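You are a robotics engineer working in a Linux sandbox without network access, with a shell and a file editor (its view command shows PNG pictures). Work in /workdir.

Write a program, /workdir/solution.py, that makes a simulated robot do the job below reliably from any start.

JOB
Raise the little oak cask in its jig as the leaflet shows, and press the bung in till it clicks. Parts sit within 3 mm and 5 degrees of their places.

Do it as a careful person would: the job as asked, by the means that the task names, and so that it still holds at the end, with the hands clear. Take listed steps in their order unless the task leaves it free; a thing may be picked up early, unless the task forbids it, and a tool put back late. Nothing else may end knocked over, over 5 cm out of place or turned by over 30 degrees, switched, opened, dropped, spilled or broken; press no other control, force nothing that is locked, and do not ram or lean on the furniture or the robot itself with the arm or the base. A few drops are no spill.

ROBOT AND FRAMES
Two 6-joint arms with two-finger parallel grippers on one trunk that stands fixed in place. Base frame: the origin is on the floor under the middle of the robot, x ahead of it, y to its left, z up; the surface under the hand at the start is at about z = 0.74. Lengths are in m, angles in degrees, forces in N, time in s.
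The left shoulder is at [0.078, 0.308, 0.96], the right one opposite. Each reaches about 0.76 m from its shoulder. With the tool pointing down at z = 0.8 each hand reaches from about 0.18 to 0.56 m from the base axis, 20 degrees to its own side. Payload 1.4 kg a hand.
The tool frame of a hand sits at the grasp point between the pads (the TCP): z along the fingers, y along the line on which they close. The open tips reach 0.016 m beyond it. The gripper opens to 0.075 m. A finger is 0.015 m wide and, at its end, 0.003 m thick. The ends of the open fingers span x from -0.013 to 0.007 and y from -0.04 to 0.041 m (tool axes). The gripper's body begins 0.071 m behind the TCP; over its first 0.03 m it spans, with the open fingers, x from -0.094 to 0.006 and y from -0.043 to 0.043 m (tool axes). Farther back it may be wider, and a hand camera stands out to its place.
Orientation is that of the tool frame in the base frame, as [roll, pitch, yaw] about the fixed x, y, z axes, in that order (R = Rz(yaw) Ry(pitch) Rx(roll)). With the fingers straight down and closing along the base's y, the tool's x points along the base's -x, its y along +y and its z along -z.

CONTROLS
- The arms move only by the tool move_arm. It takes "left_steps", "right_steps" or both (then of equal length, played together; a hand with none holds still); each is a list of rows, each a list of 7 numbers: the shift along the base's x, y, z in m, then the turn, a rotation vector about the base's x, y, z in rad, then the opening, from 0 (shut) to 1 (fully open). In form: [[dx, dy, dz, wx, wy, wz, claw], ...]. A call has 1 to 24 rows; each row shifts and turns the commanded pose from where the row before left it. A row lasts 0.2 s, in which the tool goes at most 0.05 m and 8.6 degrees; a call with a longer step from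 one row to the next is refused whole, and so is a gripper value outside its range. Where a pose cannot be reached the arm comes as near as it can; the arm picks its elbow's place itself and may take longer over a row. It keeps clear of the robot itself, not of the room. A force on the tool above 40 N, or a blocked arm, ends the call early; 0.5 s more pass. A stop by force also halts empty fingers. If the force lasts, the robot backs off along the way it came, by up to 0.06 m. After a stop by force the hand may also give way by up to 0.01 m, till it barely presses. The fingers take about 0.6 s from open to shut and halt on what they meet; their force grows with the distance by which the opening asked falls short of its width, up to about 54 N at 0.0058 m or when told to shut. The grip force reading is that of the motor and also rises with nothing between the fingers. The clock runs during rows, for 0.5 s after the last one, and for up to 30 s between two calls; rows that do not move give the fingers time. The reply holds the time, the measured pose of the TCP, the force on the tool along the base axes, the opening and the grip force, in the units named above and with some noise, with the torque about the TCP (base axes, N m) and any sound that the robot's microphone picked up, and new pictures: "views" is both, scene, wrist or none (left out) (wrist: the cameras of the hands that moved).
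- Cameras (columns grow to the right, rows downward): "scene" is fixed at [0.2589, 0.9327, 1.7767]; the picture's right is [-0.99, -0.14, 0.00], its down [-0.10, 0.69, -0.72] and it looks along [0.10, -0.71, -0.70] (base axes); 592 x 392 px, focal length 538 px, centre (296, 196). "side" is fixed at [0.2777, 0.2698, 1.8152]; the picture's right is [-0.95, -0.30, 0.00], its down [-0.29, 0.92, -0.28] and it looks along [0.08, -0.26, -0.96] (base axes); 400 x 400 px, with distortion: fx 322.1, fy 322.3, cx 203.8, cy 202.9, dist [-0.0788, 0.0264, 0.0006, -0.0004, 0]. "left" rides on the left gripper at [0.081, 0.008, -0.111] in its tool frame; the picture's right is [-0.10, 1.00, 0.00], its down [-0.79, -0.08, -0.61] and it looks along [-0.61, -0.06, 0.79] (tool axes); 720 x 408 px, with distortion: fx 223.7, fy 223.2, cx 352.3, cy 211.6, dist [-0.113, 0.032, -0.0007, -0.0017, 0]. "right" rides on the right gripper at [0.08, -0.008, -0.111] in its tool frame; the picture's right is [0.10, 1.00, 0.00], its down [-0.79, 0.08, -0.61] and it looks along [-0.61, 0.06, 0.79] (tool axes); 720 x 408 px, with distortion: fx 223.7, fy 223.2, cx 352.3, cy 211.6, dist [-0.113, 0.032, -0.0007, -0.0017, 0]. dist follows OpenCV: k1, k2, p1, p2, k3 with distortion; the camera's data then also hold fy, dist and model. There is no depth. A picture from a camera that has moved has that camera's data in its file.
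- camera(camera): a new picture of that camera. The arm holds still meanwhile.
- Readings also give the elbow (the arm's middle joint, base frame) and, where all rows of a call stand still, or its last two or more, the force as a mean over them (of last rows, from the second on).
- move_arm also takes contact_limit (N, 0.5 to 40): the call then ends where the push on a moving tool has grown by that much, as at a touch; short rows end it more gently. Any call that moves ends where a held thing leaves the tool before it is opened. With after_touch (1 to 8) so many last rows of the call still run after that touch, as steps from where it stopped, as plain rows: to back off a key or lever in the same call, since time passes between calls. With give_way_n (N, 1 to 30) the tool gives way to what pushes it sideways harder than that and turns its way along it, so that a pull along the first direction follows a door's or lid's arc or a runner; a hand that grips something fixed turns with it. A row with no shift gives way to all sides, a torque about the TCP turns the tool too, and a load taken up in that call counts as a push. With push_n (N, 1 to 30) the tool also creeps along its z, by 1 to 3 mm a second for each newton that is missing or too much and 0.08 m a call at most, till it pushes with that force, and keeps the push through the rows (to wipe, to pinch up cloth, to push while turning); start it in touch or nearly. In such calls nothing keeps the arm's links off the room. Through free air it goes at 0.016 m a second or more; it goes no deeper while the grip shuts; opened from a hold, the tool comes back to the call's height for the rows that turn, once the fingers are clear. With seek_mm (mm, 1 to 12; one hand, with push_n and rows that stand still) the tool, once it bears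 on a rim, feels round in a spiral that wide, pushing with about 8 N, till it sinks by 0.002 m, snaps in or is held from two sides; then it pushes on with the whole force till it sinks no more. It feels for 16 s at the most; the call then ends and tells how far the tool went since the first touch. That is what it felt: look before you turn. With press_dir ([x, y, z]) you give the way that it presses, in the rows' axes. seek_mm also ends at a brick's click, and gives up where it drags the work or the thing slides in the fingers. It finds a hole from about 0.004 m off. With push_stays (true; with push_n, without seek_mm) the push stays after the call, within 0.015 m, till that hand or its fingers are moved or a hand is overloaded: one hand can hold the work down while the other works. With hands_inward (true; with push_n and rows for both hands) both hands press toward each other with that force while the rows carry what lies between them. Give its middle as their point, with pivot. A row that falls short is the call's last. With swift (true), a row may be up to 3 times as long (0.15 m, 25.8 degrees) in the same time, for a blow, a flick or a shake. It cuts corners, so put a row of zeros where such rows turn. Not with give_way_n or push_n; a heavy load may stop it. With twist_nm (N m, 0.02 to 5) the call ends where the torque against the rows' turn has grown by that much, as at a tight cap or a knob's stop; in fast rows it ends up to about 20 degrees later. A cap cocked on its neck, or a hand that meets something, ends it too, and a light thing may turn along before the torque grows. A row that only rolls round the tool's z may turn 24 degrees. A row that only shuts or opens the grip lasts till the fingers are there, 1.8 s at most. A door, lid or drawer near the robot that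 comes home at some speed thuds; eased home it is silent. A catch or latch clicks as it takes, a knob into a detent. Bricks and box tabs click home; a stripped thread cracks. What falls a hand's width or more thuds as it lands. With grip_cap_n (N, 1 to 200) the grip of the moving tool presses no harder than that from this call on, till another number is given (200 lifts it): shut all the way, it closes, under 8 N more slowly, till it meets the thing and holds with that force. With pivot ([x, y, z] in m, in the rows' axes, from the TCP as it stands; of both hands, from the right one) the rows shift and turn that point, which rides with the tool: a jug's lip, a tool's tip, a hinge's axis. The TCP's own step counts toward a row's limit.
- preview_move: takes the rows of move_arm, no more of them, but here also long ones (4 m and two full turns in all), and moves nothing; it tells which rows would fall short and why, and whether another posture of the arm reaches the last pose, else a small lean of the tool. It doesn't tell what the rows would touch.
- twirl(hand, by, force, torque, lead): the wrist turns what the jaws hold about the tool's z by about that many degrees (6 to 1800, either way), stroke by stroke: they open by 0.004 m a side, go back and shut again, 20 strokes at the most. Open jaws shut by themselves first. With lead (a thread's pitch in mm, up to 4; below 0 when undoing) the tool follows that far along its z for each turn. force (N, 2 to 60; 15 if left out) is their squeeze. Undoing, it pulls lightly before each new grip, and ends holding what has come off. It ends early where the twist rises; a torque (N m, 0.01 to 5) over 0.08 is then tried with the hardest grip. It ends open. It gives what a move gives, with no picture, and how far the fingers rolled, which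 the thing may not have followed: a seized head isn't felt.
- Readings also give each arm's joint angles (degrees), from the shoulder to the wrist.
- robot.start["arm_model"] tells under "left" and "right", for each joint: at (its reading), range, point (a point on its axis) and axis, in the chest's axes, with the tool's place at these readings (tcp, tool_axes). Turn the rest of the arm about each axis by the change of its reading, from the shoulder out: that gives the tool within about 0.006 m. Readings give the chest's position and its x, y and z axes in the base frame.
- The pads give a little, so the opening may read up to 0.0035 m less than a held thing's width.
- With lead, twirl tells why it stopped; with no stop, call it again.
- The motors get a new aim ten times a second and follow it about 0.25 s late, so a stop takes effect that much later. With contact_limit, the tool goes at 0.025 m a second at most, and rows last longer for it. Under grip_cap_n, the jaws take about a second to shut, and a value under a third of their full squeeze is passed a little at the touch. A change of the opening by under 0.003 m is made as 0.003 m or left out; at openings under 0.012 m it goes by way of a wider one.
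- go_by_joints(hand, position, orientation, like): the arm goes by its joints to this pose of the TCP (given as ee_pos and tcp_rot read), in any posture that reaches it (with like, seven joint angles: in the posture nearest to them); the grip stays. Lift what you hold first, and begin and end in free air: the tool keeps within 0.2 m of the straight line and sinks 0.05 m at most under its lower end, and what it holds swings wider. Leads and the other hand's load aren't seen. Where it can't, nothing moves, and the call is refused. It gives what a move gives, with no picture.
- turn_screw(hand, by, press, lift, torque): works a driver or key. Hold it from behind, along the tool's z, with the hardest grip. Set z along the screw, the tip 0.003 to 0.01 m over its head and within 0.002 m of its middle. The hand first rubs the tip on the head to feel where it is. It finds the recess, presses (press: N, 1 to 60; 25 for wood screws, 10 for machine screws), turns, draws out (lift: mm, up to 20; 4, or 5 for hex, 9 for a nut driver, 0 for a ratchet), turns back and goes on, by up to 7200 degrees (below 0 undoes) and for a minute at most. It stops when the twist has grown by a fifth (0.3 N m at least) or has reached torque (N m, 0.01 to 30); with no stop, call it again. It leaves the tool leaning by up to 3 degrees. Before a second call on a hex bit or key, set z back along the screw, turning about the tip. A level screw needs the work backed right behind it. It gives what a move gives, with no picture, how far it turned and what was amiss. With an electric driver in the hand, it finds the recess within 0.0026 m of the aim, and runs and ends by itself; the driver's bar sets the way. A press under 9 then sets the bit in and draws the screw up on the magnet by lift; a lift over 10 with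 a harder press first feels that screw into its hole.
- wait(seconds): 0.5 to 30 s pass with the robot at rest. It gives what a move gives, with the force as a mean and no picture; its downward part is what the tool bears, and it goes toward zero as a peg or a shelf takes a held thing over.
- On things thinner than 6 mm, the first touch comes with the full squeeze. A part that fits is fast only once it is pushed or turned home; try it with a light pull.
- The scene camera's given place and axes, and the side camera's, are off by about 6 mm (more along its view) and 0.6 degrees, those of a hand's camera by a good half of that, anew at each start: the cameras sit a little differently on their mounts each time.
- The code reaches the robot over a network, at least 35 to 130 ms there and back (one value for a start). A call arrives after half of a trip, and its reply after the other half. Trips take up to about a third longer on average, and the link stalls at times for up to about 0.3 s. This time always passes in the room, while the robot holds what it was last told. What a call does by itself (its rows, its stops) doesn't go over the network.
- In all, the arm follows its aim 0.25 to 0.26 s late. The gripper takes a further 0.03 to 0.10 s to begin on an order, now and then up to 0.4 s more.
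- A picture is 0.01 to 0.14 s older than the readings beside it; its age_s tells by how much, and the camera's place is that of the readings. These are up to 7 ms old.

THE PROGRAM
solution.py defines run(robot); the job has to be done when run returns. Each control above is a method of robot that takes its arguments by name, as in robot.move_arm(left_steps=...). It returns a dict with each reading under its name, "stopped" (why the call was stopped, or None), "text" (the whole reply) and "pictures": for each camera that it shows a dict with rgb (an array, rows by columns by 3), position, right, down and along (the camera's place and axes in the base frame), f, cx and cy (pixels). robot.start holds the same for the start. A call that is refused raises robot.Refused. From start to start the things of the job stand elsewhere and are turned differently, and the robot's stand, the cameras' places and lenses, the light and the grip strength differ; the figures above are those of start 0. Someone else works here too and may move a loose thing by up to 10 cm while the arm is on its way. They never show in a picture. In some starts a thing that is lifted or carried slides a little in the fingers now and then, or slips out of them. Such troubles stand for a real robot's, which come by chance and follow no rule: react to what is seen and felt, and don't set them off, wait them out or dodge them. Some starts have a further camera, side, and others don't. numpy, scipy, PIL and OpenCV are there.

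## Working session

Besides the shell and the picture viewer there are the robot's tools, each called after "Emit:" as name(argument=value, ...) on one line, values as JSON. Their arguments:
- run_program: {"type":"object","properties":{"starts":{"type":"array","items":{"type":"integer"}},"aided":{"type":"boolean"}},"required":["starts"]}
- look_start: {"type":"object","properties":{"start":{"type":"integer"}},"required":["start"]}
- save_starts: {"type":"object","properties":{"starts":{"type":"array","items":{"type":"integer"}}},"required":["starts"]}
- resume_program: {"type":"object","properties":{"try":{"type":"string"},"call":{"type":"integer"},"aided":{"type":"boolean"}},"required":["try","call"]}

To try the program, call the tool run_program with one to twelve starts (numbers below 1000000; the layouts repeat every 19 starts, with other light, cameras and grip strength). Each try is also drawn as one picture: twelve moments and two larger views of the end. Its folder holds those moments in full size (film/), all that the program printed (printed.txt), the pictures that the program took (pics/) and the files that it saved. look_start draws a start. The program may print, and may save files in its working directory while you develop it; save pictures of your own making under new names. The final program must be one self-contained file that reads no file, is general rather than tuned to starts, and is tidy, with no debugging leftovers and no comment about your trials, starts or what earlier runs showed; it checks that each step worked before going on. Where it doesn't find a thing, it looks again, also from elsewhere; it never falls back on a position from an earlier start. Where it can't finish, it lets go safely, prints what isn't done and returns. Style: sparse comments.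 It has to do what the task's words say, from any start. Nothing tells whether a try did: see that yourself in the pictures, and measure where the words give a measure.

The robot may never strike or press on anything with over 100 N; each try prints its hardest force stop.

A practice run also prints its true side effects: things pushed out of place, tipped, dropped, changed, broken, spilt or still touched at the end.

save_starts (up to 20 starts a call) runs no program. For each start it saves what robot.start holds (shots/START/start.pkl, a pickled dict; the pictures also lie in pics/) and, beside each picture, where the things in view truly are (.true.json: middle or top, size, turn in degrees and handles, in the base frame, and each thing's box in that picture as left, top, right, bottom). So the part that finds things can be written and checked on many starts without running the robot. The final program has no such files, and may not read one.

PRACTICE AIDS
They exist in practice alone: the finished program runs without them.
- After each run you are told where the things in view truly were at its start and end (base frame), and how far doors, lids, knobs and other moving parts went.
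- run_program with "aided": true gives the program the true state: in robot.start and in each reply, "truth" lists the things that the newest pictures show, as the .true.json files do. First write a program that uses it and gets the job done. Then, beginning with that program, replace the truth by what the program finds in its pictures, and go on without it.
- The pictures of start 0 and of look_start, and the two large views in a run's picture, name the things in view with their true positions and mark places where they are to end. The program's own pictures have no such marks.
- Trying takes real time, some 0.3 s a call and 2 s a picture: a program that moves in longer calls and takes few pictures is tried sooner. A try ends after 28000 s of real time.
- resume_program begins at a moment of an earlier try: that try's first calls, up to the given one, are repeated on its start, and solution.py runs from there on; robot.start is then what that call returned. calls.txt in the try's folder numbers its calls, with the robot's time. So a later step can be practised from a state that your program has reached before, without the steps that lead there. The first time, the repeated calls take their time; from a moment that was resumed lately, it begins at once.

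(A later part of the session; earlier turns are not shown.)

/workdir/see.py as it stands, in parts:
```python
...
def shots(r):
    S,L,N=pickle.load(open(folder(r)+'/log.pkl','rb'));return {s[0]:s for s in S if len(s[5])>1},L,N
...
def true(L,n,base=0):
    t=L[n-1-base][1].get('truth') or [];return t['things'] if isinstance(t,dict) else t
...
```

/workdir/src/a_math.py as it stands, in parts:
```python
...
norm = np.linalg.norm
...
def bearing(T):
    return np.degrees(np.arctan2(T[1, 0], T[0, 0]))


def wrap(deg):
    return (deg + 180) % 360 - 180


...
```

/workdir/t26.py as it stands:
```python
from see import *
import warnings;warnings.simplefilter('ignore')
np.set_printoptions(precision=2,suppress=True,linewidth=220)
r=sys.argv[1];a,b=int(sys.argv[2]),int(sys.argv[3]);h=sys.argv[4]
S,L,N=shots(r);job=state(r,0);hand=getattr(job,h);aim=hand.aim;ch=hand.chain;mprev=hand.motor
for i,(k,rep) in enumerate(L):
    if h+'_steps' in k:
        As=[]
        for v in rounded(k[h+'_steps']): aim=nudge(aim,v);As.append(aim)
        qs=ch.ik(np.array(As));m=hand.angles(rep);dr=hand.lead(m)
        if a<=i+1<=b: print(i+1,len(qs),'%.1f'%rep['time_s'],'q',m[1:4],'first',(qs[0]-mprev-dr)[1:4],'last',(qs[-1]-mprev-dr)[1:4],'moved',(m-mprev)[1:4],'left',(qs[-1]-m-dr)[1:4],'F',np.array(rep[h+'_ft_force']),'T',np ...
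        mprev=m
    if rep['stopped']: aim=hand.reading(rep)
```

```bash
cd /workdir; export OMP_NUM_THREADS=1; ls runs/028_start10 | head -50 | tr '\n' ' '; cat > t28.py <<'E'
from see import *
np.set_printoptions(precision=1,suppress=True,linewidth=220)
for f in sorted(glob.glob('runs/'+sys.argv[1]+'*')):
    r=f[5:]
    try: S,L,N=shots(r)
    except Exception as e: continue
    last={}
    for n in range(len(L)//3,len(L)+1):
        for x in true(L,n):
            c=np.array(x['centre'])-(.5415,-.05,0)
            if norm(c[:2])<.07:
                az=np.degrees(np.arctan2(c[1],c[0]));k=(round((az-20)/40)*40+20)%360
                if 'stave' in x['name']: last[k]='%5.1f/%4.1f/%2d'%(np.radians(wrap(az-k))*51,norm(c[:2])*1000,wrap(x['yaw']-k-90))
                if 'bottom' in x['name']: last[999]='bottom yaw %s'%x['yaw']
    print(r.ljust(12),*[last[k] for k in sorted(last)])
E
python3 t28.py 028; python3 -c "
from see import *
S,L,N=shots('028_start10');print(L[-1][1].keys());print(true(L,max(S))[:30])" | cut -c1-1500
```

```text
calls.txt film film.png log.pkl notes.txt pics printed.txt solution.py state0.pkl state1.pkl state10.pkl state11.pkl state12.pkl state13.pkl state14.pkl state15.pkl state16.pkl state17.pkl state18.pkl state19.pkl state2.pkl state20.pkl state21.pkl state22.pkl state23.pkl state24.pkl state3.pkl state4.pkl state5.pkl state6.pkl state7.pkl state8.pkl state9.pkl taps.pkl 028_start10    1.6/51.2/ 1   1.3/51.2/ 1   0.5/51.9/ 0  -0.6/52.1/-1  -1.0/50.5/-1   2.0/50.6/ 3   2.3/50.4/ 3   2.3/51.0/ 2   1.6/51.1/ 2 bottom yaw -84.0
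028_start11    0.7/50.8/ 0  -0.1/50.9/ 0  -0.3/50.7/ 0  -0.5/50.7/-1   0.0/51.5/ 0   0.5/50.7/ 1   1.3/50.6/ 1   1.5/50.5/ 1   1.6/51.1/ 0 bottom yaw -88.0
028_start12    1.6/51.2/ 2   1.3/51.2/ 1   0.7/50.9/ 1  -0.5/50.7/ 0   0.0/50.5/ 0   0.5/50.7/ 1   2.2/49.4/ 3   2.9/50.2/ 2   2.5/50.8/ 2 bottom yaw -87.0
028_start13    0.3/51.7/ 1  -0.1/50.9/ 1  -0.1/49.7/ 0   0.2/50.1/ 0   2.0/50.5/ 1   1.3/51.4/ 1   0.5/51.7/ 0   2.3/51.0/ 1   0.6/51.4/ 1 bottom yaw -89.0
028_start14    0.7/50.8/ 0  -0.1/50.9/-1  -0.5/51.7/-1  -1.3/51.4/-1   1.0/50.5/ 1   0.5/50.7/ 2   0.3/50.7/ 1   0.6/50.0/ 1   0.3/50.5/ 0 bottom yaw -90.0
028_start17 
028_start18    0.7/50.8/ 0   0.4/51.7/-1  -1.6/52.5/-2  -2.7/52.7/-2  -3.0/50.6/-2  -0.2/50.1/ 1   0.1/49.7/ 0   0.6/50.0/ 0   1.2/50.1/ 0 bottom yaw -88.0
028_start3     0.3/51.7/ 0  -0.9/51.4/-1  -1.5/51.5/-1  -2.0/50.6/-1  -1.0/50.5/-1  -0.2/50.1/ 0   1.3/50.6/ 1   0.9/51.4/ 1   0.6/51.4/ 0 bottom yaw -89.0
028_start7    -0.3/50.5/ 0   0.8/50.4/ 1   0.9/49.9/ 0   0.9/50.8/ 0   1.9/52.5/ 1  -1.2/ 9.6/-4   1.5/51.5/ 3   0.1/50.9/ 2   0.3/50.5/ 1 bottom yaw -89.0
028_start8     0.7/50.8/ 0   0.4/51.7/ 0  -0.3/50.7/ 0  -0.5/50.7/-1  -1.0/51.5/-1   0.5/50.7/ 1   1.3/50.6/ 2   1.5/50.5/ 1   1.2/50.1/ 0 bottom yaw -86.0
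dict_keys(['stopped', 'time_s', 'left_ee_pos', 'left_tcp_rot', 'left_ft_force', 'left_wrist_torque', 'left_width', 'left_grip_force', 'left_joint angles', 'left_elbow', 'right_ee_pos', 'right_tcp_rot', 'right_ft_force', 'right_wrist_torque', 'right_width', 'right_grip_force', 'right_joint angles', 'right_elbow', "right joints allow a turn about the tool's z of", 'chest position', 'chest axes', 'truth'])
[{'name': 'small hoop', 'centre': [0.541, -0.049, 0.764], 'size': [0.108, 0.108, 0.016], 'yaw': -73.0, 'tilt': 0, 'foot_top_z': [0.756, 0.772]}, {'name': 'large hoop', 'centre': [0.541, -0.05, 0.853], 'size': [0.118, 0.118, 0.014], 'yaw': -78.0, 'tilt': 0, 'foot_top_z': [0.846, 0.86]}, {'name': 'large hoop', 'centre': [0.541, -0.05, 0.799], 'size': [0.118, 0.118, 0.014], 'yaw': -147.0, 'tilt': 0, 'foot_top_z': [0.792, 0.806]}, {'name': 'small hoop', 'centre': [0.541, -0.05, 0.888], 'size': [0.108, 0.108, 0.016], 'yaw': -49.0, 'tilt': 0, 'foot_top_z': [0.88, 0.896]}, {'name': 'cask bottom', 'centre': [0.541, -0.05, 0.769], 'size': [0.084, 0.084, 0.034], 'yaw': -84.0, 'tilt': 0, 'foot_top_z': [0.752, 0.786]}, {'name': 'oak stave', 'centre': [0.491, -0.049, 0.826], 'size': [0.041, 0.019, 0.14], 'yaw': -91.0, 'tilt': 0, 'foot_top_z': [0.756, 0.896]}, {'name': 'oak stave', 'centre': [0.504, -0.084, 0.826], 'size': [0.041, 0.019, 0.14], 'yaw': -47.0, 'tilt': 0, 'foot_top_z': [0.756, 0.896]}, {'name': 'oak stave', 'centre': [0.535, -0.1, 0.826], 'size': [0.041, 0.019, 0.14], 'yaw': -7.0, 'tilt': 0, 'foot_top_z': [0.756, 0.896]}, {'name': 'oak stave', 'centre': [0.566, -0.005, 0.826], 'size': [0.041, 0.019, 0.14], 'yaw': 151.0, 'tilt': 0, 'foot_top_z': [0.756, 0.896]}, {'name': 'oak stave', 'centre': [0.589, -0.031, 0.826], 'size': [0.041, 0.019, 0.14], 'yaw': 111.0, 'tilt': 0, 'foot_top_z':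 [0.756, 0.896]}, {'name': 'oak stave', 'centre': [0.502, -0.016, 0.826], 'size': [0.041, 0.01
```

```bash
cd /workdir; export OMP_NUM_THREADS=1; cat > t29.py <<'E'
from see import *
np.set_printoptions(precision=1,suppress=True,linewidth=220)
for f in sorted(glob.glob('runs/'+sys.argv[1]+'*')):
    r=f[5:]
    try: S,L,N=shots(r)
    except Exception as e: continue
    st={x[2]:x[0] for x in N if x[1]=='STEP'};out=[]
    for k in range(4,17):
        if k in st:
            n=max(j for j in S if j<=st[k]);s=S[n];x=[x for x in true(L,n) if 'bottom' in x['name']]
            t=next(t for t in s[5] if t[0]=='bottom');j=next(t for t in s[5] if t[0]=='jig')
            out.append('%4s/%4.1f'%('%d'%((x[0]['yaw']+180)%180-90) if x else '-',(bearing(t[1])+90)%180-90))
    print(r.ljust(12),'jig %.1f'%bearing(j[1]),*out)
E
python3 t29.py 028; python3 t29.py 024
```

```text
028_start10  jig -0.6    0/-0.3    0/-0.3    0/ 0.1    0/ 0.1    2/ 0.8    2/ 1.7    2/ 1.5    2/ 1.6    3/ 0.5    3/ 1.9    5/ 3.5    5/ 2.7    6/ 0.7
028_start11  jig -0.0    0/-0.2    0/-0.2    0/-0.3    0/-0.3    0/-0.0    1/ 0.9    1/ 0.3    1/ 0.6    1/-0.5    1/ 1.1    1/ 1.5    2/ 0.4    2/ 0.2
028_start12  jig 0.1    0/-0.2    0/-0.2    0/-0.1    0/-0.1   -1/-1.1   -1/-1.0   -1/-0.6   -1/-0.9   -1/-1.6   -1/-0.7    2/ 1.8    2/ 1.5    2/ 0.7
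028_start13  jig 0.5    0/ 0.4    0/ 0.4    0/ 0.7    0/ 0.7    4/ 3.0    2/ 2.4    3/ 3.3    3/ 2.8    1/-0.1    2/ 2.5    2/ 2.6    2/ 1.5    1/ 0.9
028_start14  jig -0.1    1/-0.1    1/-0.1    1/ 0.5    1/ 0.5    1/ 0.8    1/ 1.0    2/ 1.4    2/ 1.4    2/ 0.8    2/ 1.7    0/ 0.8    0/ 0.1    0/-0.0
028_start17  jig -0.1
028_start18  jig 0.4    0/ 0.2    0/ 0.2    0/ 0.4    0/ 0.4    1/ 1.2    1/ 1.3    1/ 1.6    1/ 1.3    1/ 0.1    1/ 1.7    2/ 1.9    2/ 0.8    3/ 0.6
028_start3   jig -0.1    0/-0.7    0/-0.7    0/-0.2    0/-0.2    1/-0.0    0/ 0.3    0/ 0.4    1/ 0.4    1/-0.0    1/ 0.7    2/ 1.3    1/ 0.1    1/-0.0
028_start7   jig -0.2   -1/-0.5   -1/-0.5   -1/-0.6   -1/-0.6   -1/-1.1   -1/-0.7    0/-0.5    0/-0.6   -1/-1.3    1/ 1.3    1/ 1.3    4/ 0.8
028_start8   jig -0.4    1/ 0.6    1/ 0.6    1/ 1.0    1/ 1.0    2/ 1.4    2/ 2.9    1/ 2.6    2/ 1.5    2/ 0.7    4/ 2.9    4/ 3.0    4/ 1.3    4/ 0.3
024_start0   jig 0.3    0/ 0.1    0/ 0.1    0/ 0.1    0/ 0.1    1/ 0.8    1/ 1.3    0/ 1.0    1/ 0.9    1/ 1.1    1/ 1.1    1/ 1.4    1/ 0.2    0/ 0.2
024_start10  jig -0.4   -1/-1.2   -1/-1.2   -1/-1.3   -1/-1.3    1/ 0.0    1/ 0.9    1/ 0.8
024_start11  jig 0.2    0/-0.1    0/-0.1    0/-0.0    0/-0.0   -1/-1.3   -1/-1.0   -1/-0.6   -1/-0.8   -2/-3.1   -2/-3.0   -1/-3.3   -1/-2.5   -1/-0.9
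024_start13  jig 0.3    3/ 2.9    3/ 2.9    3/ 3.5    3/ 3.5    7/ 5.8    6/ 6.1    6/ 6.4    3/ 3.3    3/ 2.1    3/ 3.2
024_start15  jig -0.3    0/-0.3    0/-0.3    0/-0.0    0/-0.0   -2/-1.9    0/-0.0    0/ 0.0    0/-0.2   -1/-3.0    0/ 0.1    1/ 0.6    2/ 1.1    2/ 0.2
024_start4   jig 0.1    0/-0.4    0/-0.4    0/ 0.1    0/ 0.1    1/ 0.5    0/ 0.3    0/ 0.3    3/ 2.0    4/-0.6    4/ 4.6    4/ 4.6    4/ 2.1    4/ 0.9
024_start6   jig -0.3    0/-1.4    0/-1.4    0/-0.7    0/-0.7   -3/-1.1   -3/-2.7   -4/-3.2   -4/-4.0   -4/-3.7   -4/-4.3   -5/-3.4   -6/-1.6   -3/-0.5
024_start8   jig -0.3    1/ 0.2    1/ 0.2    1/ 0.5    1/ 0.5    4/ 3.4    7/ 6.4    8/ 6.7    8/ 6.9
```

```bash
cd /workdir; for s in 3 8 10 11 12 13 14 18; do echo == $s; awk '/STEP 22/{f=1} f' runs/028_start$s/notes.txt | grep -v regained | awk '{ if ($2=="press") {p=$0; c++} else { if (c) print p, "x" c; c=0; print } }' | cut -c1-170 | head -24; done; cat t25.py
```

```text
== 3
747 STEP 22 ('bung',) 229
747 plan 0.5476 right bung [ 585.2 -470.4] lean 28 [  -0.   -0. -100.]
761 grip bung [ 1.3  0.  -0.7 -0.  -0.5 -0. ] 0.0264
763 held bung 1 46 0.0264 [  -0.    -2.3   34.1 -112.1  112.2   27. ]
764 way [0.5] [0. 0. 0.] [0. 0. 0.] [0. 0. 0.] [45.6 40.5 33.9]
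767 held bung 1 48 0.0264 [  -0.1   -2.4   34.2 -111.8  112.3   26.7]
773 stair 22 [-0.8 -0.3  1.5  0.2 -0.3  0.1] 0.9811
782 stair 16 [ 0.1  0.2  1.1  0.  -0.6 -0.5] 0.9301
786 press 8 [-6.0, -3.3, 6.4] [535.  -51.2 939.3] [28.4 51.1 40.1 61.7 91.2  1.8]  x4
788 bung [ 0.1  0.4  5.1 -1.3 -0.6 -0.4] 0.9698 0.9536 [0.1 0.1 0.2]
795 press 16 [-3.9, -1.9, 16.0] [535.2 -51.9 932.5] [28.4 52.6 38.7 62.8 91.2  1.8] snap x6
800 let go bung 0.8864 44 [ 0.1  1.1  0.  -0.   0.  -0. ]
800 STEP 23 () 236
801 STEP 24 () 236
== 8
877 STEP 22 ('bung',) 257
877 plan 0.4549 right bung [ 514.9 -483. ] lean 28 [  -0.   -0. -120.]
889 grip bung [-0.3  0.   0.9  0.  -0.3  0. ] 0.0261
891 held bung 1 38 0.0261 [   0.    -4.2   34.4 -112.   111.9   26.8]
892 way [0.3] [0. 0. 0.] [0. 0. 0.] [0. 0. 0.] [49.5 45.  39.4]
895 held bung 1 46 0.0261 [  -0.    -4.2   34.3 -111.8  111.8   26.9]
901 stair 22 [-0.1 -0.3 -0.4 -0.9  0.1  0.4] 0.9679
904 stair 16 [-0.2  0.3  1.1 -1.1 -0.1  0.3] 0.8809
908 press 8 [-6.1, -3.2, 4.3] [534.  -57.9 939.3] [26.9 51.3 39.1 64.2 86.6 -2.9]  x4
910 bung [ 0.  -1.9  8.6 -1.  -0.5  0.3] 0.9655 0.7282 [-0.2 -0.3  0.2]
917 press 16 [-2.6, -1.5, 14.5] [532.2 -58.6 931.1] [26.9 52.9 37.6 65.6 86.6 -3. ] snap x6
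922 let go bung 0.9512 41 [-0.6 -1.1 -0.   0.  -0.   0. ]
922 STEP 23 () 264
923 STEP 24 () 264
== 10
797 STEP 22 ('bung',) 251
797 plan 1.079 right bung [ 519.4 -426.9] lean 30 [  -0.   -0. -160.]
806 grip bung [-0.3 -0.   0.4  0.   0.2 -0. ] 0.0264
808 held bung 0.9545 22 0.0264 [  -0.5   -4.5   34.  -110.5  111.7   31. ]
809 way [0.3] [0. 0. 0.] [0. 0. 0.] [0. 0. 0.] [49.2 44.7 39.3]
812 held bung 0.9783 46 0.0264 [  -0.7   -4.6   34.  -110.6  111.3   30.3]
817 stair 22 [-0.4  0.5 -0.1 -0.9  0.4  0.3] 1
831 stair 16 [ 0.1  0.4  0.5 -1.2 -0.4  0.2] 0.93
835 press 8 [-3.7, -2.3, 6.2] [541.  -62.3 940.2] [26.8 52.9 38.4 62.6 90.9  6.4]  x4
837 bung [ 0.1  1.3  4.6 -2.  -0.6  0.2] 0.956 0.8914 [-0.2 -0.   0.1]
844 press 16 [-1.4, -1.4, 15.6] [540.  -62.4 933.5] [26.8 53.3 39.1 62.3 90.9  6.3] snap x6
849 let go bung 0.9302 43 [ 0.2  0.9  0.  -0.  -0.  -0.1]
849 STEP 23 () 259
850 STEP 24 () 259
== 11
688 STEP 22 ('bung',) 214
688 plan 1.197 right bung [ 567.9 -368.9] lean 30 [  -0.   -0. -100.]
697 grip bung [-0.2 -0.   0.5  0.  -0.1 -0. ] 0.0262
699 held bung 1 23 0.0262 [   0.1   -3.7   34.1 -110.4  110.9   29.3]
700 way [0.5] [0. 0. 0.] [0. 0. 0.] [0. 0. 0.] [45.3 40.2 33.5]
702 held bung 0.9773 44 0.0262 [   0.1   -3.4   34.  -110.3  111.1   28.8]
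709 stair 22 [-0.3 -2.1 -0.8 -1.5 -0.   0. ] 0.9975
715 stair 16 [ 0.1 -0.1  0.8 -1.5 -0.3 -0.2] 0.9375
719 press 8 [0.0, 0.0, 8.7] [543.6 -54.  939.8] [26.2 56.  31.7 68.3 87.5 -1.7]  x4
721 bung [ 0.   0.3  5.3 -2.4 -0.4 -0.3] 0.956 0.9602 [-0.5 -0.5  0.1]
728 press 16 [-5.1, -1.3, 15.2] [542.2 -53.4 932.5] [26.4 56.9 31.5 68.7 87.7 -1.8] snap x6
733 let go bung 0.9333 45 [-0.   0.5  0.  -0.   0.  -0.2]
733 STEP 23 () 221
734 STEP 24 () 221
== 12
763 STEP 22 ('bung',) 206
763 plan 0.5189 right bung [ 593.1 -438.9] lean 28 [  -0.   -0. -110.]
775 grip bung [ 1.3 -0.   0.9  0.   0.  -0. ] 0.0262
777 held bung 1 46 0.0262 [   0.1   -3.2   36.  -111.7  111.8   26.9]
778 way [0.4] [0. 0. 0.] [0. 0. 0.] [0. 0. 0.] [47.7 43.  37. ]
781 held bung 0.9769 48 0.027 [   0.1   -2.8   35.8 -111.5  111.6   27.4]
789 stair 22 [ 0.2  1.3  1.6  0.4  0.  -0.3] 1
797 stair 16 [ 0.1  0.6  1.  -0.6  0.1 -0.2] 0.9501
801 press 8 [-3.7, -1.4, 6.3] [537.1 -49.6 941.9] [27.2 50.1 41.6 60.8 87.6 -2.9]  x4
803 bung [-0.   0.7  5.  -1.3  0.1 -0.3] 0.9914 0.9634 [-0.8 -0.1  0.2]
810 press 16 [-2.2, -1.0, 15.4] [537.  -48.5 934.6] [27.3 50.7 42.1 60.3 87.6 -2.9] snap x6
815 let go bung 0.8571 42 [ 0.   0.6  0.  -0.   0.  -0. ]
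815 STEP 23 () 213
816 STEP 24 () 213
== 13
791 STEP 22 ('bung',) 239
791 plan 1.185 right bung [ 546.8 -457.5] lean 30 [  -0.   -0. -110.]
813 grip bung [-1.6  0.  -0.7  0.  -1.2  0. ] 0.0262
815 held bung 1 40 0.0262 [   0.2   -4.9   32.7 -111.   111.7   28.4]
816 way [0.8] [0. 0. 0.] [0. 0. 0.] [0. 0. 0.] [42.9 37.4 29.6]
819 held bung 1 42 0.0262 [   0.1   -4.9   32.6 -111.1  111.7   28.4]
821 stair 22 [-0.9 -0.1  1.  -0.1  0.2  0. ] 0.9767
829 stair 16 [-0.7  0.2  1.3 -0.9  0.3  0.4] 0.9102
833 press 8 [1.3, 0.7, 10.2] [539.2 -45.5 937.5] [27.  53.6 36.9 64.6 89.1 -4.2]  x4
835 bung [-0.2  1.1  4.4 -1.7  0.4  0.5] 0.9667 0.812 [-0.2 -0.1  0.2]
842 press 16 [-1.5, -1.3, 16.7] [539.2 -46.7 933. ] [27.1 54.9 35.6 65.7 89.2 -4.3] snap x6
847 let go bung 0.973 37 [-0.1  1.2  0.  -0.  -0.  -0.1]
847 STEP 23 () 247
848 STEP 24 () 247
== 14
743 STEP 22 ('bung',) 221
743 plan 0.5211 right bung [ 511.9 -444.6] lean 28 [  -0.   -0. -110.]
753 grip bung [ 0.8 -0.   0.  -0.   0.3 -0. ] 0.0261
755 held bung 1 46 0.0261 [   0.    -3.3   33.8 -111.5  111.2   27.1]
756 way [0.3] [  0.   0. 180.] [  0.   0. 180.] [  0.   0. 180.] [50.  45.5 40. ]
759 held bung 0.9792 48 0.0261 [  -0.    -3.5   33.9 -111.5  111.    27. ]
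768 stair 22 [ 1.8  0.   1.  -1.   0.2 -0.1] 1
779 stair 16 [ 0.1  0.4  1.3 -2.  -0.6  0.5] 0.9338
783 press 8 [-5.6, -3.4, 6.3] [536.3 -50.4 939. ] [27.7 53.1 36.2 64.7 89.8  0.9]  x4
785 bung [ 0.1  1.2  4.6 -3.1 -0.5  0.6] 0.9165 0.9682 [-0.7 -0.2  0.1]
794 press 20 [-3.9, -2.5, 19.5] [535.1 -49.4 931.9] [27.8 56.  32.4 67.4 89.9  0.9] snap x8
799 let go bung 0.8837 43 [-0.1  0.9  0.  -0.   0.   0. ]
799 STEP 23 () 228
800 STEP 24 () 228
== 18
767 STEP 22 ('bung',) 204
767 plan 0.5334 right bung [ 546.8 -465.3] lean 28 [  -0.   -0. -110.]
781 grip bung [-0.5 -0.  -0.1  0.  -0.6  0. ] 0.0263
783 held bung 1 44 0.0263 [  -0.1   -4.4   33.2 -112.4  112.1   26.5]
784 way [0.4] [0. 0. 0.] [0. 0. 0.] [0. 0. 0.] [46.7 41.8 35.7]
787 held bung 0.9736 43 0.0269 [   0.    -4.    33.  -112.4  112.2   26.7]
796 stair 22 [ 0.1  1.8 -0.3  0.5 -0.3 -0. ] 1
813 stair 16 [ 1.4  7.  14.1  2.4 -0.9 -0.5] 1
817 press 8 [-6.5, -3.1, 6.9] [534.2 -43.9 939.6] [28.5 55.7 31.  67.3 91.2 -0.2]  x4
819 bung [ 0.4  1.9  5.1 -3.  -0.8 -0.5] 0.9761 0.9621 [0.2 0.7 0.2]
824 press 12 [-2.9, -2.6, 19.2] [535.9 -42.7 933.4] [28.8 64.9 14.  76.7 91.2 -0.2] snap x4
827 setback a pose was out of reach
829 dropped bung [524.5 -49.3 884.7] [ 546.1 -466.1  740.2]
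832 examined bung 1 44 [-0.3 -2.   2.1] 2.311
832 plan 1.778 right bung [532.3 -44.9] lean 30 [0. 0. 0.]
846 setback a pose was out of reach
846 plan 2.133 right bung [532.6 -45.3] lean 32 [  0.   0. 180.]
861 setback the fingers do not get to their place
861 plan 2.104 right bung [532.7 -45. ] lean 32 [0. 0. 0.]
878 setback the fingers do not get to their place
878 plan 2.134 right bung [532.5 -44.8] lean 32 [0. 0. 0.]
893 setback the fingers do not get to their place
893 plan 2.196 right bung [532.7 -44.6] lean 32 [0. 0. 0.]
908 setback the fingers do not get to their place
from see import *
np.set_printoptions(precision=1,suppress=True,linewidth=220)
for r in '024_start4','024_start6','024_start15','024_start11','021_start1','021_start9':
    try: job=state(r,22)
    except Exception as e: print(r,e);continue
    h=job.right;seat=job.seat('bung');print(r,seat[:3,3]*1000,h.est.x[h.stand]/spread(1,1),h.est.x[h.offset])
    b=np.degrees(np.arctan2(*(seat[:3,3]-h.chain.point[0])[1::-1]))
    for lean in range(19,36,3):
        T=grasp(seat[:3,3]+(0,0,.028+.006),b,lean,.012);q=h.solve(T);q2=h.solve(raised(T,.016));q3=h.solve(raised(T,.034))
        if np.isnan(q).any(): print('  ',lean,'-');continue
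        angles,before,_=h.errors();lever=np.degrees(-h.chain.jacobian(q+angles,apply(inv(before),seat[:3,3]+(0,0,.028)))[2])
        print('  ',lean,q,np.array([q2[2],q3[2]]),'lever mm',lever*1000,'F at 12.5deg',12.5*STIFFNESS[3]/abs(lever[3]))
```

```bash
cd /workdir; export OMP_NUM_THREADS=1; python3 t26.py 028_start18 786 826 right | cut -c1-200; sed -n 822,826p runs/028_start18/calls.txt | cut -c1-600
```

```text
786 13 1339.7 q [50.11 37.41 64.7 ] first [ 1.62 -3.81  4.98] last [  5.82 -12.47   7.16] moved [  4.27 -11.72   7.29] left [ 1.55 -0.74 -0.13] F [ 0.5  0.1 -0.1] T [-0.04  0.05 -0.05]
787 1 1340.5 q [50.12 37.41 64.7 ] first [ 1.55 -0.74 -0.13] last [ 1.55 -0.74 -0.13] moved [ 0.01  0.   -0.  ] left [ 1.54 -0.74 -0.13] F [-0.5  0.1 -0.3] T [-0.05  0.03 -0.1 ]
788 1 1342.0 q [50.13 37.41 64.69] first [ 1.54 -0.74 -0.13] last [ 1.54 -0.74 -0.13] moved [ 0.01  0.   -0.01] left [ 1.53 -0.75 -0.12] F [0.  0.3 0.6] T [-0.04  0.02 -0.05]
789 3 1343.8 q [50.09 36.91 64.01] first [ 0.02 -0.04 -3.26] last [ 0.01 -0.01 -0.74] moved [-0.03 -0.51 -0.68] left [ 0.04  0.5  -0.06] F [-0.2  0.7  0.3] T [-0.01  0.    0.02]
790 3 1345.0 q [50.19 36.79 64.7 ] first [3.1  0.05 1.78] last [0.28 0.03 0.28] moved [ 0.1  -0.12  0.68] left [ 0.18  0.15 -0.41] F [3.7 2.1 2. ] T [-0.02  0.05 -0.02]
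791 3 1346.2 q [50.18 36.9  63.92] first [ 3.18  0.04 -2.56] last [ 0.3  -0.06 -0.32] moved [-0.01  0.11 -0.78] left [ 0.32 -0.18  0.46] F [-0.6  0.1 -1. ] T [ 0.03 -0.03  0.02]
792 3 1347.4 q [50.07 36.09 64.61] first [ 3.28 -0.01  2.  ] last [0.22 0.03 0.38] moved [-0.11 -0.81  0.69] left [ 0.33  0.84 -0.32] F [-4.8 -2.5 -3. ] T [ 0.   -0.05 -0.02]
793 3 1348.6 q [52.68 33.51 66.33] first [ 4.17 -0.05  1.72] last [0.7  0.06 0.21] moved [ 2.61 -2.58  1.71] left [-1.9   2.64 -1.5 ] F [6.9 2.4 2. ] T [-0.02  0.06  0.02]
794 3 1349.8 q [52.23 30.33 67.73] first [-4.04  0.02  1.59] last [-0.61 -0.04  0.23] moved [-0.44 -3.18  1.4 ] left [-0.17  3.13 -1.17] F [-4.9 -3.2 -1.7] T [ 0.02 -0.03 -0.01]
795 7 1351.9 q [49.02 39.6  62.08] first [-1.54  1.02 -0.83] last [-4.78 10.25 -6.04] moved [-3.21  9.26 -5.64] left [-1.57  0.99 -0.4 ] F [6.4 3.1 2.7] T [-0.03  0.04 -0.01]
796 1 1352.7 q [49.01 39.61 62.01] first [-1.57  0.99 -0.4 ] last [-1.57  0.99 -0.4 ] moved [-0.01  0.02 -0.07] left [-1.55  0.97 -0.33] F [7.  4.5 2. ] T [-0.04  0.04 -0.05]
797 1 1354.3 q [49.01 39.62 62.01] first [-1.55  0.97 -0.33] last [-1.55  0.97 -0.33] moved [-0.  0.  0.] left [-1.55  0.97 -0.33] F [6.5 3.3 1.8] T [-0.02  0.1   0.01]
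798 3 1356.4 q [49.28 39.8  62.22] first [ 3.97 -0.03  1.91] last [ 0.73 -0.03  0.36] moved [0.27 0.19 0.21] left [ 0.46 -0.22  0.15] F [4.3 2.7 2. ] T [0.02 0.01 0.  ]
799 3 1357.6 q [49.29 40.69 61.8 ] first [ 3.62 -0.03  0.01] last [ 0.35  0.01 -0.01] moved [ 0.01  0.89 -0.42] left [ 0.34 -0.87  0.42] F [4.7 3.1 1.2] T [0.   0.02 0.  ]
800 3 1358.7 q [49.27 41.29 60.69] first [ 0.01 -0.02 -2.26] last [-0.03  0.06 -0.33] moved [-0.02  0.6  -1.11] left [-0.   -0.54  0.77] F [4.4 3.7 1.1] T [ 0.01  0.04 -0.03]
801 3 1359.9 q [48.39 41.2  61.1 ] first [-3.88 -0.02  2.2 ] last [-0.51  0.    0.45] moved [-0.88 -0.09  0.41] left [0.37 0.09 0.04] F [-3.8 -1.  -2.4] T [ 0.02 -0.01  0.03]
802 3 1361.1 q [48.91 41.68 61.08] first [ 4.04 -0.02  0.01] last [ 0.6  -0.05  0.03] moved [ 0.52  0.48 -0.03] left [ 0.08 -0.53  0.05] F [5.  2.  1.6] T [ 0.    0.03 -0.03]
803 3 1362.3 q [47.77 41.39 60.29] first [-3.5   0.04 -2.08] last [-0.33 -0.   -0.26] moved [-1.14 -0.3  -0.79] left [0.8  0.29 0.52] F [-6.6 -3.5 -2.2] T [ 0.07 -0.03  0.02]
804 3 1363.5 q [50.09 40.19 61.57] first [4.57 0.02 2.77] last [ 0.98 -0.05  0.76] moved [ 2.32 -1.2   1.28] left [-1.34  1.15 -0.53] F [-1.  -0.3 -0.8] T [0.01 0.02 0.02]
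805 1 1364.3 q [50.08 40.18 61.57] first [-1.34  1.15 -0.53] last [-1.34  1.15 -0.53] moved [-0.01 -0.01 -0.  ] left [-1.33  1.16 -0.53] F [-1.8 -1.6 -0.9] T [-0.01 -0.03  0.01]
806 3 1366.5 q [49.3  39.62 62.02] first [-4.04 -0.03  1.81] last [-0.82 -0.05  0.32] moved [-0.78 -0.56  0.45] left [-0.03  0.51 -0.13] F [-3.7 -2.  -3.2] T [ 0.02 -0.02  0.02]
807 3 1367.9 q [50.18 39.2  62.51] first [ 3.61 -0.03  1.73] last [ 0.37 -0.01  0.27] moved [ 0.88 -0.43  0.49] left [-0.51  0.41 -0.22] F [ 0.  -0.1 -1.5] T [0.01 0.   0.01]
808 3 1369.1 q [48.48 41.79 61.1 ] first [-3.43 -0.02  0.  ] last [-0.41  0.04 -0.03] moved [-1.7   2.59 -1.4 ] left [ 1.29 -2.55  1.38] F [3.8 2.3 2.5] T [-0.03  0.03 -0.04]
809 3 1370.3 q [48.5  43.11 59.41] first [-0.    0.01 -2.21] last [ 0.01 -0.01 -0.41] moved [ 0.01  1.32 -1.69] left [-0.01 -1.33  1.28] F [ 3.2  1.5 -0.1] T [ 0.01 -0.02  0.02]
810 3 1371.6 q [47.23 43.24 59.44] first [-3.65  0.01  1.98] last [-0.67  0.03  0.37] moved [-1.27  0.13  0.03] left [ 0.6  -0.1   0.34] F [2.6 1.2 0.6] T [-0.05  0.02 -0.01]
811 3 1372.7 q [48.77 42.2  60.42] first [ 3.86 -0.03  1.95] last [ 0.68 -0.    0.27] moved [ 1.54 -1.05  0.99] left [-0.86  1.04 -0.71] F [-2.5 -1.6 -1.4] T [ 0.02 -0.01  0.  ]
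812 3 1374.0 q [48.67 39.01 61.23] first [-3.21  0.01  0.  ] last [-0.43 -0.01  0.  ] moved [-0.09 -3.18  0.81] left [-0.34  3.18 -0.81] F [-4.3 -3.2 -1.7] T [ 0.01 -0.02 -0.03]
813 1 1374.8 q [48.68 39.01 61.42] first [-0.34  3.18 -0.81] last [-0.34  3.18 -0.81] moved [ 0.01 -0.01  0.19] left [-0.35  3.18 -1.  ] F [-5.3 -3.6 -2.7] T [ 0.03 -0.04  0.02]
814 3 1376.8 q [50.63 38.03 62.42] first [2.33 0.43 0.88] last [2.33 0.43 0.88] moved [ 1.96 -0.98  0.99] left [ 0.37  1.41 -0.12] F [-5.3 -2.6 -2.7] T [ 0.03 -0.03  0.03]
815 3 1378.0 q [52.41 36.22 64.01] first [3.07 0.89 1.55] last [3.07 0.89 1.55] moved [ 1.77 -1.81  1.59] left [ 1.3   2.71 -0.04] F [-7.  -3.5  0.5] T [-0.01 -0.05 -0.02]
816 3 1379.2 q [54.39 32.8  66.21] first [3.81 1.34 2.08] last [3.81 1.34 2.08] moved [ 1.98 -3.42  2.2 ] left [ 1.83  4.76 -0.12] F [-7.1 -3.6  5.3] T [ 0.03 -0.02  0.  ]
817 3 1380.3 q [55.73 31.02 67.32] first [4.58 1.72 2.65] last [4.58 1.72 2.65] moved [ 1.34 -1.77  1.11] left [3.24 3.5  1.54] F [-6.5 -3.1  6.9] T [ 0.02 -0.03 -0.02]
818 4 1381.7 q [57.79 26.1  70.11] first [1.3  2.26 0.58] last [-0.    0.01 -0.02] moved [ 2.06 -4.92  2.79] left [-2.07  4.94 -2.81] F [0.2 0.  0.9] T [-0.03  0.04  0.  ]
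819 1 1382.5 q [57.79 26.1  70.11] first [-2.07  4.94 -2.81] last [-2.07  4.94 -2.81] moved [0. 0. 0.] left [-2.07  4.94 -2.81] F [ 0.7  1.5 -0.2] T [-0.04  0.05  0.  ]
820 2 1384.1 q [58.46 23.59 71.52] first [-2.07  4.93 -2.8 ] last [-2.07  4.93 -2.8 ] moved [ 0.67 -2.51  1.41] left [-2.74  7.45 -4.22] F [-2.6 -1.6 -0.8] T [ 0.   -0.01  0.01]
821 3 1385.3 q [63.7 15.2 76.3] first [3.9  1.14 1.95] last [3.9  1.14 1.95] moved [ 5.24 -8.39  4.78] left [-1.33  9.53 -2.83] F [-1.7 -1.1  4.9] T [-0.01  0.01 -0.01]
822 4 1386.7 q [63.1  16.6  75.21] first [ 1.19  9.11 -0.61] last [4.58 7.2  2.22] moved [-0.6   1.41 -1.09] left [5.18 5.79 3.31] F [-2.4 -1.5 14.1] T [-0.02  0.01  0.03]
823 3 1387.9 q [64.76 13.27 76.78] first [5.4  5.65 2.89] last [5.4  5.65 2.89] moved [ 1.67 -3.33  1.57] left [3.73 8.98 1.32] F [-2.  -1.4 14.9] T [0.   0.03 0.  ]
824 3 1389.1 q [64.9 14.  76.7] first [6.12 9.04 3.53] last [6.12 9.04 3.53] moved [ 0.13  0.72 -0.08] left [5.99 8.32 3.61] F [-2.9 -2.6 19.2] T [ 0.16 -0.15  0.01]
825 4 1390.5 q [62.28 18.68 74.38] first [2.28 9.6  1.25] last [ 0.01  8.34 -0.  ] moved [-2.62  4.68 -2.32] left [2.62 3.66 2.32] F [-2.3 -1.5  6.2] T [ 0.07 -0.1  -0.01]
826 1 1391.3 q [61.81 19.41 73.91] first [0.09 3.48 0.09] last [0.09 3.48 0.09] moved [-0.47  0.73 -0.47] left [0.56 2.75 0.56] F [0.2 0.3 4.3] T [0.03 0.   0.05]
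822 1386.7 s move_arm
823 1387.9 s move_arm
824 1389.1 s move_arm
825 1390.5 s move_arm
826 1391.3 s move_arm
```

```bash
cd /workdir; export OMP_NUM_THREADS=1; sed -i "s/for r in '024_start4'.*/for r in '028_start13','028_start18','028_start14':/; s/range(19,36,3)/range(28,46,3)/" t25.py; python3 t25.py; grep -h -E "^[0-9]+ (plan|way)" runs/028_start{13,18,11}/notes.txt | cut -c1-130
```

```text
028_start13 [544.  -44.3 903.1] [-3.4 -1.2 -3.1 -0.  -0.6  0. ] [ 0.3 -0.4  0.  -2.1 -1.   1.8]
   28 [27.4 51.8 39.6 62.4 90.7 -1.8] [31.2  nan] lever mm [ -0.  531.2 322.9  75.9   1.1  -0.3] F at 12.5deg 28.72916327929837
   31 [27.4 46.5 50.1 54.1 90.7 -1.7] [44.6 36.5] lever mm [ -0.  531.2 338.7  88.1   1.1  -0.3] F at 12.5deg 24.756627658574427
   34 [27.3 42.4 58.3 47.  90.7 -1.7] [53.9 48. ] lever mm [ -0.  531.2 352.1 100.1   1.1  -0.3] F at 12.5deg 21.80196221317096
   37 [27.3 38.9 65.4 40.4 90.7 -1.7] [61.6 56.7] lever mm [ -0.  531.2 364.2 111.9   1.   -0.3] F at 12.5deg 19.489803394503202
   40 [27.3 36.  71.6 34.1 90.7 -1.7] [68.2 63.9] lever mm [ -0.  531.2 374.8 123.3   1.   -0.3] F at 12.5deg 17.690503069227788
   43 [27.3 33.5 77.2 28.  90.7 -1.7] [74.1 70.2] lever mm [ -0.  531.2 384.3 134.2   1.   -0.4] F at 12.5deg 16.250877117611296
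028_start18 [533.1 -43.4 903.1] [ 4.3 -0.8 -4.6 -0.2 -1.6 -0. ] [-0.1  0.5  0.4  1.4 -2.8 -2.1]
   28 [28.6 45.6 49.7 54.6 92.   2.5] [44.1 35.7] lever mm [ -0.  515.  323.3  72.7   2.7  -0.8] F at 12.5deg 30.018535548266094
   31 [28.6 41.5 57.8 47.6 92.   2.5] [53.3 47.1] lever mm [ -0.  515.  337.   85.    2.6  -0.9] F at 12.5deg 25.67898642167751
   34 [28.6 38.  64.8 41.1 92.1  2.6] [60.8 55.7] lever mm [ -0.  515.  349.2  97.    2.5  -0.9] F at 12.5deg 22.489676424705564
   37 [28.6 34.9 71.1 34.9 92.1  2.6] [67.5 63.1] lever mm [ -0.  515.  360.6 109.    2.4  -0.9] F at 12.5deg 20.016606886167327
   40 [28.6 32.2 76.7 29.  92.1  2.6] [73.5 69.5] lever mm [ -0.  515.  370.8 120.5   2.2  -0.9] F at 12.5deg 18.10505831219339
   43 [28.7 29.8 81.9 23.1 92.1  2.7] [79.  75.2] lever mm [ -0.  515.  380.  131.6   2.1  -0.9] F at 12.5deg 16.583605273967404
028_start14 [536.6 -49.9 903.1] [ 1.2  2.1 -4.2  0.  -0.7  0. ] [ 0.2  0.  -0.1  1.2  0.3 -3.2]
   28 [27.4 45.5 50.1 55.  89.3  3.1] [44.5 36. ] lever mm [ -0.  516.2 325.6  75.4   1.3  -0.4] F at 12.5deg 28.943153651345536
   31 [27.4 41.4 58.3 47.9 89.2  3.1] [53.8 47.6] lever mm [ -0.  516.2 339.4  87.6   1.3  -0.4] F at 12.5deg 24.90675910869798
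   34 [27.4 37.8 65.3 41.5 89.2  3.1] [61.4 56.3] lever mm [ -0.  516.2 351.8  99.6   1.3  -0.4] F at 12.5deg 21.911321053570155
   37 [27.4 34.7 71.7 35.2 89.2  3.2] [68.1 63.6] lever mm [ -0.  516.2 363.3 111.5   1.3  -0.4] F at 12.5deg 19.571326869628326
   40 [27.4 32.  77.4 29.2 89.2  3.2] [74.1 70.1] lever mm [ -0.  516.2 373.6 122.9   1.3  -0.4] F at 12.5deg 17.75266000104839
   43 [27.4 29.7 82.6 23.4 89.2  3.2] [79.6 75.9] lever mm [ -0.  516.2 382.8 133.9   1.2  -0.4] F at 12.5deg 16.298964150282153
35 plan 0.0153 left small hoop [393.2 172.9] lean 30 [  -0.   -0. -120.]
47 way [0.] [  -0.   -0. -160.] [  -0.   -0. -160.] [  -0.   -0. -160.] [63.  60.3 56.2]
76 plan 0.07871 left bottom [423.8  37.6] lean 40 [  0.   0. 180.]
90 way [0.] [  0.   0. 180.] [  0.   0. 180.] [  0.   0. 180.] [60.9 59.7 58.2]
106 plan 0.01982 left large hoop [387.3 316. ] lean 30 [  -0.   -0. -100.]
119 way [0.] [  -0.   -0. -150.] [  -0.   -0. -150.] [  -0.   -0. -150.] [59.6 57.7 55.3]
149 plan 3.708 left stave [510.7 317.9] lean 44 [0.  1.8 0. ]
167 way [0.4] [-2.  0.  0.] [-3.2  0.   0. ] [-10.   0.   0.] [42.2 42.7 57.5]
210 plan 2.666 left stave [510.8 261.9] lean 35 [0.  1.8 0. ]
223 way [0.1] [-0.4  0.   0. ] [-1.4 -0.   3.7] [-7.  -0.7 11. ] [51.2 52.3 65.2]
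259 plan 2.072 right stave [ 511.9 -356.6] lean 44 [ 0.  -1.2  0. ]
274 way [0.1] [0.4 0.  0. ] [ 0.3 -0.  -3.7] [  0.   0. -11.] [50.6 52.  51.1]
306 plan 1.464 right stave [ 513.1 -300.8] lean 29 [0.  1.8 0. ]
324 way [0.1] [0.4 0.  0. ] [ 1.4 -0.  -3.7] [  7.   -0.7 -11. ] [55.4 56.9 70. ]
360 plan 1.034 left stave [510.4 150.7] lean 47 [ 0.  -1.5  0. ]
377 way [0.] [0.4 0.  0. ] [ 0.3 -0.  -3.7] [  0.   0. -11.] [55.5 56.3 54.2]
417 plan 0.8663 right stave [ 512.3 -189.8] lean 35 [0.  1.5 0. ]
431 way [0.] [-0.4  0.   0. ] [-0.3 -0.   3.7] [ 0.  0. 11.] [56.9 55.6 49. ]
463 plan 0.6137 left stave [510.3 206.5] lean 41 [ 0.  -1.5  0. ]
480 plan 0.6376 left stave [514.3  97.1] lean 41 [ 0.  -1.5  0. ]
492 way [0.] [0.4 0.  0. ] [ 0.3 -0.  -3.7] [  0.   0. -11.] [67.3 63.9 53.1]
516 plan 0.5169 right stave [ 516.3 -242.8] lean 32 [ 0.  -1.2  0. ]
531 way [0.] [-0.4  0.   0. ] [-0.3 -0.   3.7] [ 0.  0. 11.] [65.9 61.7 49.2]
559 plan 0.2169 left stave [510.4 205.3] lean 41 [ 0.  -1.5  0. ]
572 way [0.1] [0.  0.3 0. ] [0.  1.3 0. ] [0. 7. 0.] [52.6 52.  61.4]
612 plan 0.007794 right large hoop [ 410.8 -247.4] lean 30 [ -0.  -0. -90.]
629 way [0.] [  0.   0. -70.] [  0.   0. -70.] [  0.   0. -70.] [59.8 56.4 52.6]
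665 plan 0.008257 right small hoop [ 417.7 -445.3] lean 30 [  -0.   -0. -120.]
680 way [0.] [  0.   0. -80.] [  0.   0. -80.] [  0.   0. -80.] [62.6 59.3 55.6]
752 plan 0.02517 right head [ 380.7 -103.5] lean 35 [  0.   0. -60.]
764 way [0.] [  0.   0. -60.] [  0.   0. -60.] [  0.   0. -60.] [65.6 62.3 58.6]
791 plan 1.185 right bung [ 546.8 -457.5] lean 30 [  -0.   -0. -110.]
816 way [0.8] [0. 0. 0.] [0. 0. 0.] [0. 0. 0.] [42.9 37.4 29.6]
14 plan 0.01181 right small hoop [391.4 155. ] lean 25 [  0.   0. 160.]
33 way [0.] [  0.   0. 160.] [  0.   0. 160.] [  0.   0. 160.] [77.4 74.7 70.8]
55 plan 0.01882 right bottom [422.9   9.1] lean 25 [0. 0. 0.]
69 way [0.] [0. 0. 0.] [0. 0. 0.] [0. 0. 0.] [64.3 62.7 60.9]
81 plan 0.01998 left large hoop [389.5 327.3] lean 30 [  -0.   -0. -100.]
94 way [0.] [  -0.   -0. -160.] [  -0.   -0. -160.] [  -0.   -0. -160.] [63.9 62.  59.7]
125 plan 2.917 left stave [501.5 320.7] lean 44 [ 0.  -1.2  0. ]
141 way [0.3] [-2.  0.  0.] [-3.2  0.   0. ] [-10.   0.   0.] [43.7 44.1 58.4]
185 plan 1.998 left stave [502.5 264.7] lean 35 [0.  1.8 0. ]
203 way [0.1] [-0.4  0.   0. ] [-1.4 -0.   3.7] [-7.  -0.7 11. ] [51.6 52.7 65.4]
248 plan 1.322 right stave [ 505.  -353.5] lean 41 [0.  1.5 0. ]
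264 way [0.] [0.4 0.  0. ] [ 0.3 -0.  -3.7] [  0.   0. -11.] [52.9 53.7 51.9]
295 plan 0.9679 right stave [ 505.1 -298.3] lean 32 [ 0.  -1.2  0. ]
313 way [0.] [0.4 0.  0. ] [ 0.3 -0.  -3.7] [  0.   0. -11.] [68.6 66.1 58. ]
343 plan 0.7694 left stave [503.1 153. ] lean 47 [ 0.  -1.5  0. ]
357 way [0.] [0.4 0.  0. ] [ 0.3 -0.  -3.7] [  0.   0. -11.] [55.8 56.6 54.4]
393 plan 0.571 right stave [ 504.5 -187. ] lean 35 [ 0.  -1.5  0. ]
407 way [0.] [-0.4  0.   0. ] [-0.3 -0.   3.7] [ 0.  0. 11.] [63.5 62.1 56.3]
442 plan 0.5375 left stave [503.2  97.1] lean 35 [ 0.  -1.5  0. ]
455 way [0.1] [0.4 0.  0. ] [ 1.4 -0.  -3.7] [  7.   -0.7 -11. ] [54.1 54.2 64.6]
499 plan 0.408 right stave [ 505.1 -242.5] lean 29 [0.  1.5 0. ]
512 way [0.] [-0.4  0.   0. ] [-0.3 -0.   3.7] [ 0.  0. 11.] [67.  63.1 51.5]
534 plan 0.2115 left stave [502.3 209.2] lean 41 [ 0.  -1.5  0. ]
547 way [0.1] [0.  0.3 0. ] [0.  1.3 0. ] [0. 3. 0.] [55.2 54.5 51.1]
592 plan 0.007309 right large hoop [ 401.9 -257.7] lean 30 [  0.   0. 110.]
605 way [0.] [  0.   0. 120.] [  0.   0. 120.] [  0.   0. 120.] [61.  57.7 53.9]
647 plan 0.006637 right small hoop [ 402.1 -411. ] lean 30 [ 0.  0. 80.]
660 way [0.] [  0.   0. 130.] [  0.   0. 130.] [  0.   0. 130.] [65.8 62.7 59.2]
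732 plan 0.01522 right head [ 372.  -113.4] lean 30 [  0.   0. -60.]
744 way [0.] [  0.   0. -60.] [  0.   0. -60.] [  0.   0. -60.] [60.6 56.9 52.6]
767 plan 0.5334 right bung [ 546.8 -465.3] lean 28 [  -0.   -0. -110.]
784 way [0.4] [0. 0. 0.] [0. 0. 0.] [0. 0. 0.] [46.7 41.8 35.7]
832 plan 1.778 right bung [532.3 -44.9] lean 30 [0. 0. 0.]
846 plan 2.133 right bung [532.6 -45.3] lean 32 [  0.   0. 180.]
861 plan 2.104 right bung [532.7 -45. ] lean 32 [0. 0. 0.]
878 plan 2.134 right bung [532.5 -44.8] lean 32 [0. 0. 0.]
893 plan 2.196 right bung [532.7 -44.6] lean 32 [0. 0. 0.]
908 plan 2.14 right bung [532.8 -44.6] lean 32 [0. 0. 0.]
923 plan 2.091 right bung [533.3 -44.4] lean 32 [0. 0. 0.]
928 plan 2.055 right bung [533.3 -44.4] lean 32 [  0.   0. 180.]
943 way [0.] [  0.   0. 180.] [  0.   0. 180.] [  0.   0. 180.] [59.7 56.2 52.2]
970 plan 0.8993 right bung [529.  -46.3] lean 28 [  0.   0. 180.]
984 way [0.1] [0. 0. 0.] [0. 0. 0.] [0. 0. 0.] [53.1 49.  44.1]
21 plan 0.01483 right small hoop [375.7 138.8] lean 25 [  0.   0. 150.]
39 way [0.] [  0.   0. 160.] [  0.   0. 160.] [  0.   0. 160.] [72.6 69.9 65.9]
59 plan 0.03829 right bottom [433.4   9.9] lean 30 [0. 0. 0.]
71 way [0.] [0. 0. 0.] [0. 0. 0.] [0. 0. 0.] [68.  66.7 65. ]
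94 plan 0.02807 left large hoop [402.3 295.4] lean 30 [  -0.   -0. -100.]
107 way [0.] [  -0.   -0. -160.] [  -0.   -0. -160.] [  -0.   -0. -160.] [58.7 56.7 54.2]
133 plan 4.648 left stave [516.7 312.6] lean 44 [0.  1.8 0. ]
146 way [0.6] [-2.  -1.5 -0. ] [-3.2 -1.5 -0. ] [-10.   -4.   -0.3] [40.8 41.3 62.3]
195 plan 3.282 left stave [517.1 256.9] lean 32 [0.  1.8 0. ]
208 way [0.3] [-2.4  0.   0. ] [-3.5 -0.1  3.7] [-10.   -1.   10.9] [47.4 49.5 66.2]
238 plan 2.415 right stave [ 515.5 -361.2] lean 44 [ 0.  -1.2  0. ]
252 way [0.1] [0.4 0.  0. ] [ 0.3 -0.  -3.7] [  0.   0. -11.] [50.8 52.  50.8]
281 plan 1.695 right stave [ 515.9 -305.3] lean 29 [0.  1.8 0. ]
294 way [0.1] [0.4 0.  0. ] [ 1.4 -0.  -3.7] [  7.   -0.7 -11. ] [52.6 54.2 67.8]
320 plan 1.295 left stave [516.8 201.2] lean 47 [ 0.  -1.5  0. ]
333 way [0.1] [0.4 0.  0. ] [ 0.3 -0.  -3.7] [  0.   0. -11.] [50.9 51.4 48.3]
370 plan 1.003 right stave [ 515.9 -194.2] lean 35 [ 0.  -1.2  0. ]
384 way [0.] [-0.4  0.   0. ] [-0.3 -0.   3.7] [ 0.  0. 11.] [58.2 56.7 50. ]
411 plan 0.7346 left stave [516.6 145.8] lean 35 [ 0.  -1.5  0. ]
425 way [0.1] [0.4 0.  0. ] [ 1.4 -0.  -3.7] [  7.   -0.7 -11. ] [49.6 50.  61.6]
458 plan 0.5988 right stave [ 516.3 -249.4] lean 26 [ 0.  -1.2  0. ]
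471 way [0.1] [-0.4  0.   0. ] [-1.4 -0.   3.7] [-7.  -0.7 11. ] [53.  52.2 60. ]
496 plan 0.225 left stave [516.2  90.4] lean 44 [ 0.  -1.5  0. ]
513 way [0.1] [0.  0.3 0. ] [0.  1.3 0. ] [0. 3. 0.] [53.7 53.2 50.1]
536 plan 0.007643 right large hoop [ 415.8 -251.6] lean 30 [ -0.  -0. -90.]
549 way [0.] [  0.   0. -80.] [  0.   0. -80.] [  0.   0. -80.] [61.7 58.5 54.7]
585 plan 0.01041 right small hoop [ 414.5 -424.8] lean 30 [ 0.  0. 80.]
597 way [0.] [  0.   0. 140.] [  0.   0. 140.] [  0.   0. 140.] [62.6 59.4 55.6]
660 plan 0.02553 right head [ 396.6 -110.8] lean 35 [  0.   0. -60.]
672 way [0.] [  0.   0. -60.] [  0.   0. -60.] [  0.   0. -60.] [64.9 61.6 57.8]
688 plan 1.197 right bung [ 567.9 -368.9] lean 30 [  -0.   -0. -100.]
700 way [0.5] [0. 0. 0.] [0. 0. 0.] [0. 0. 0.] [45.3 40.2 33.5]
```

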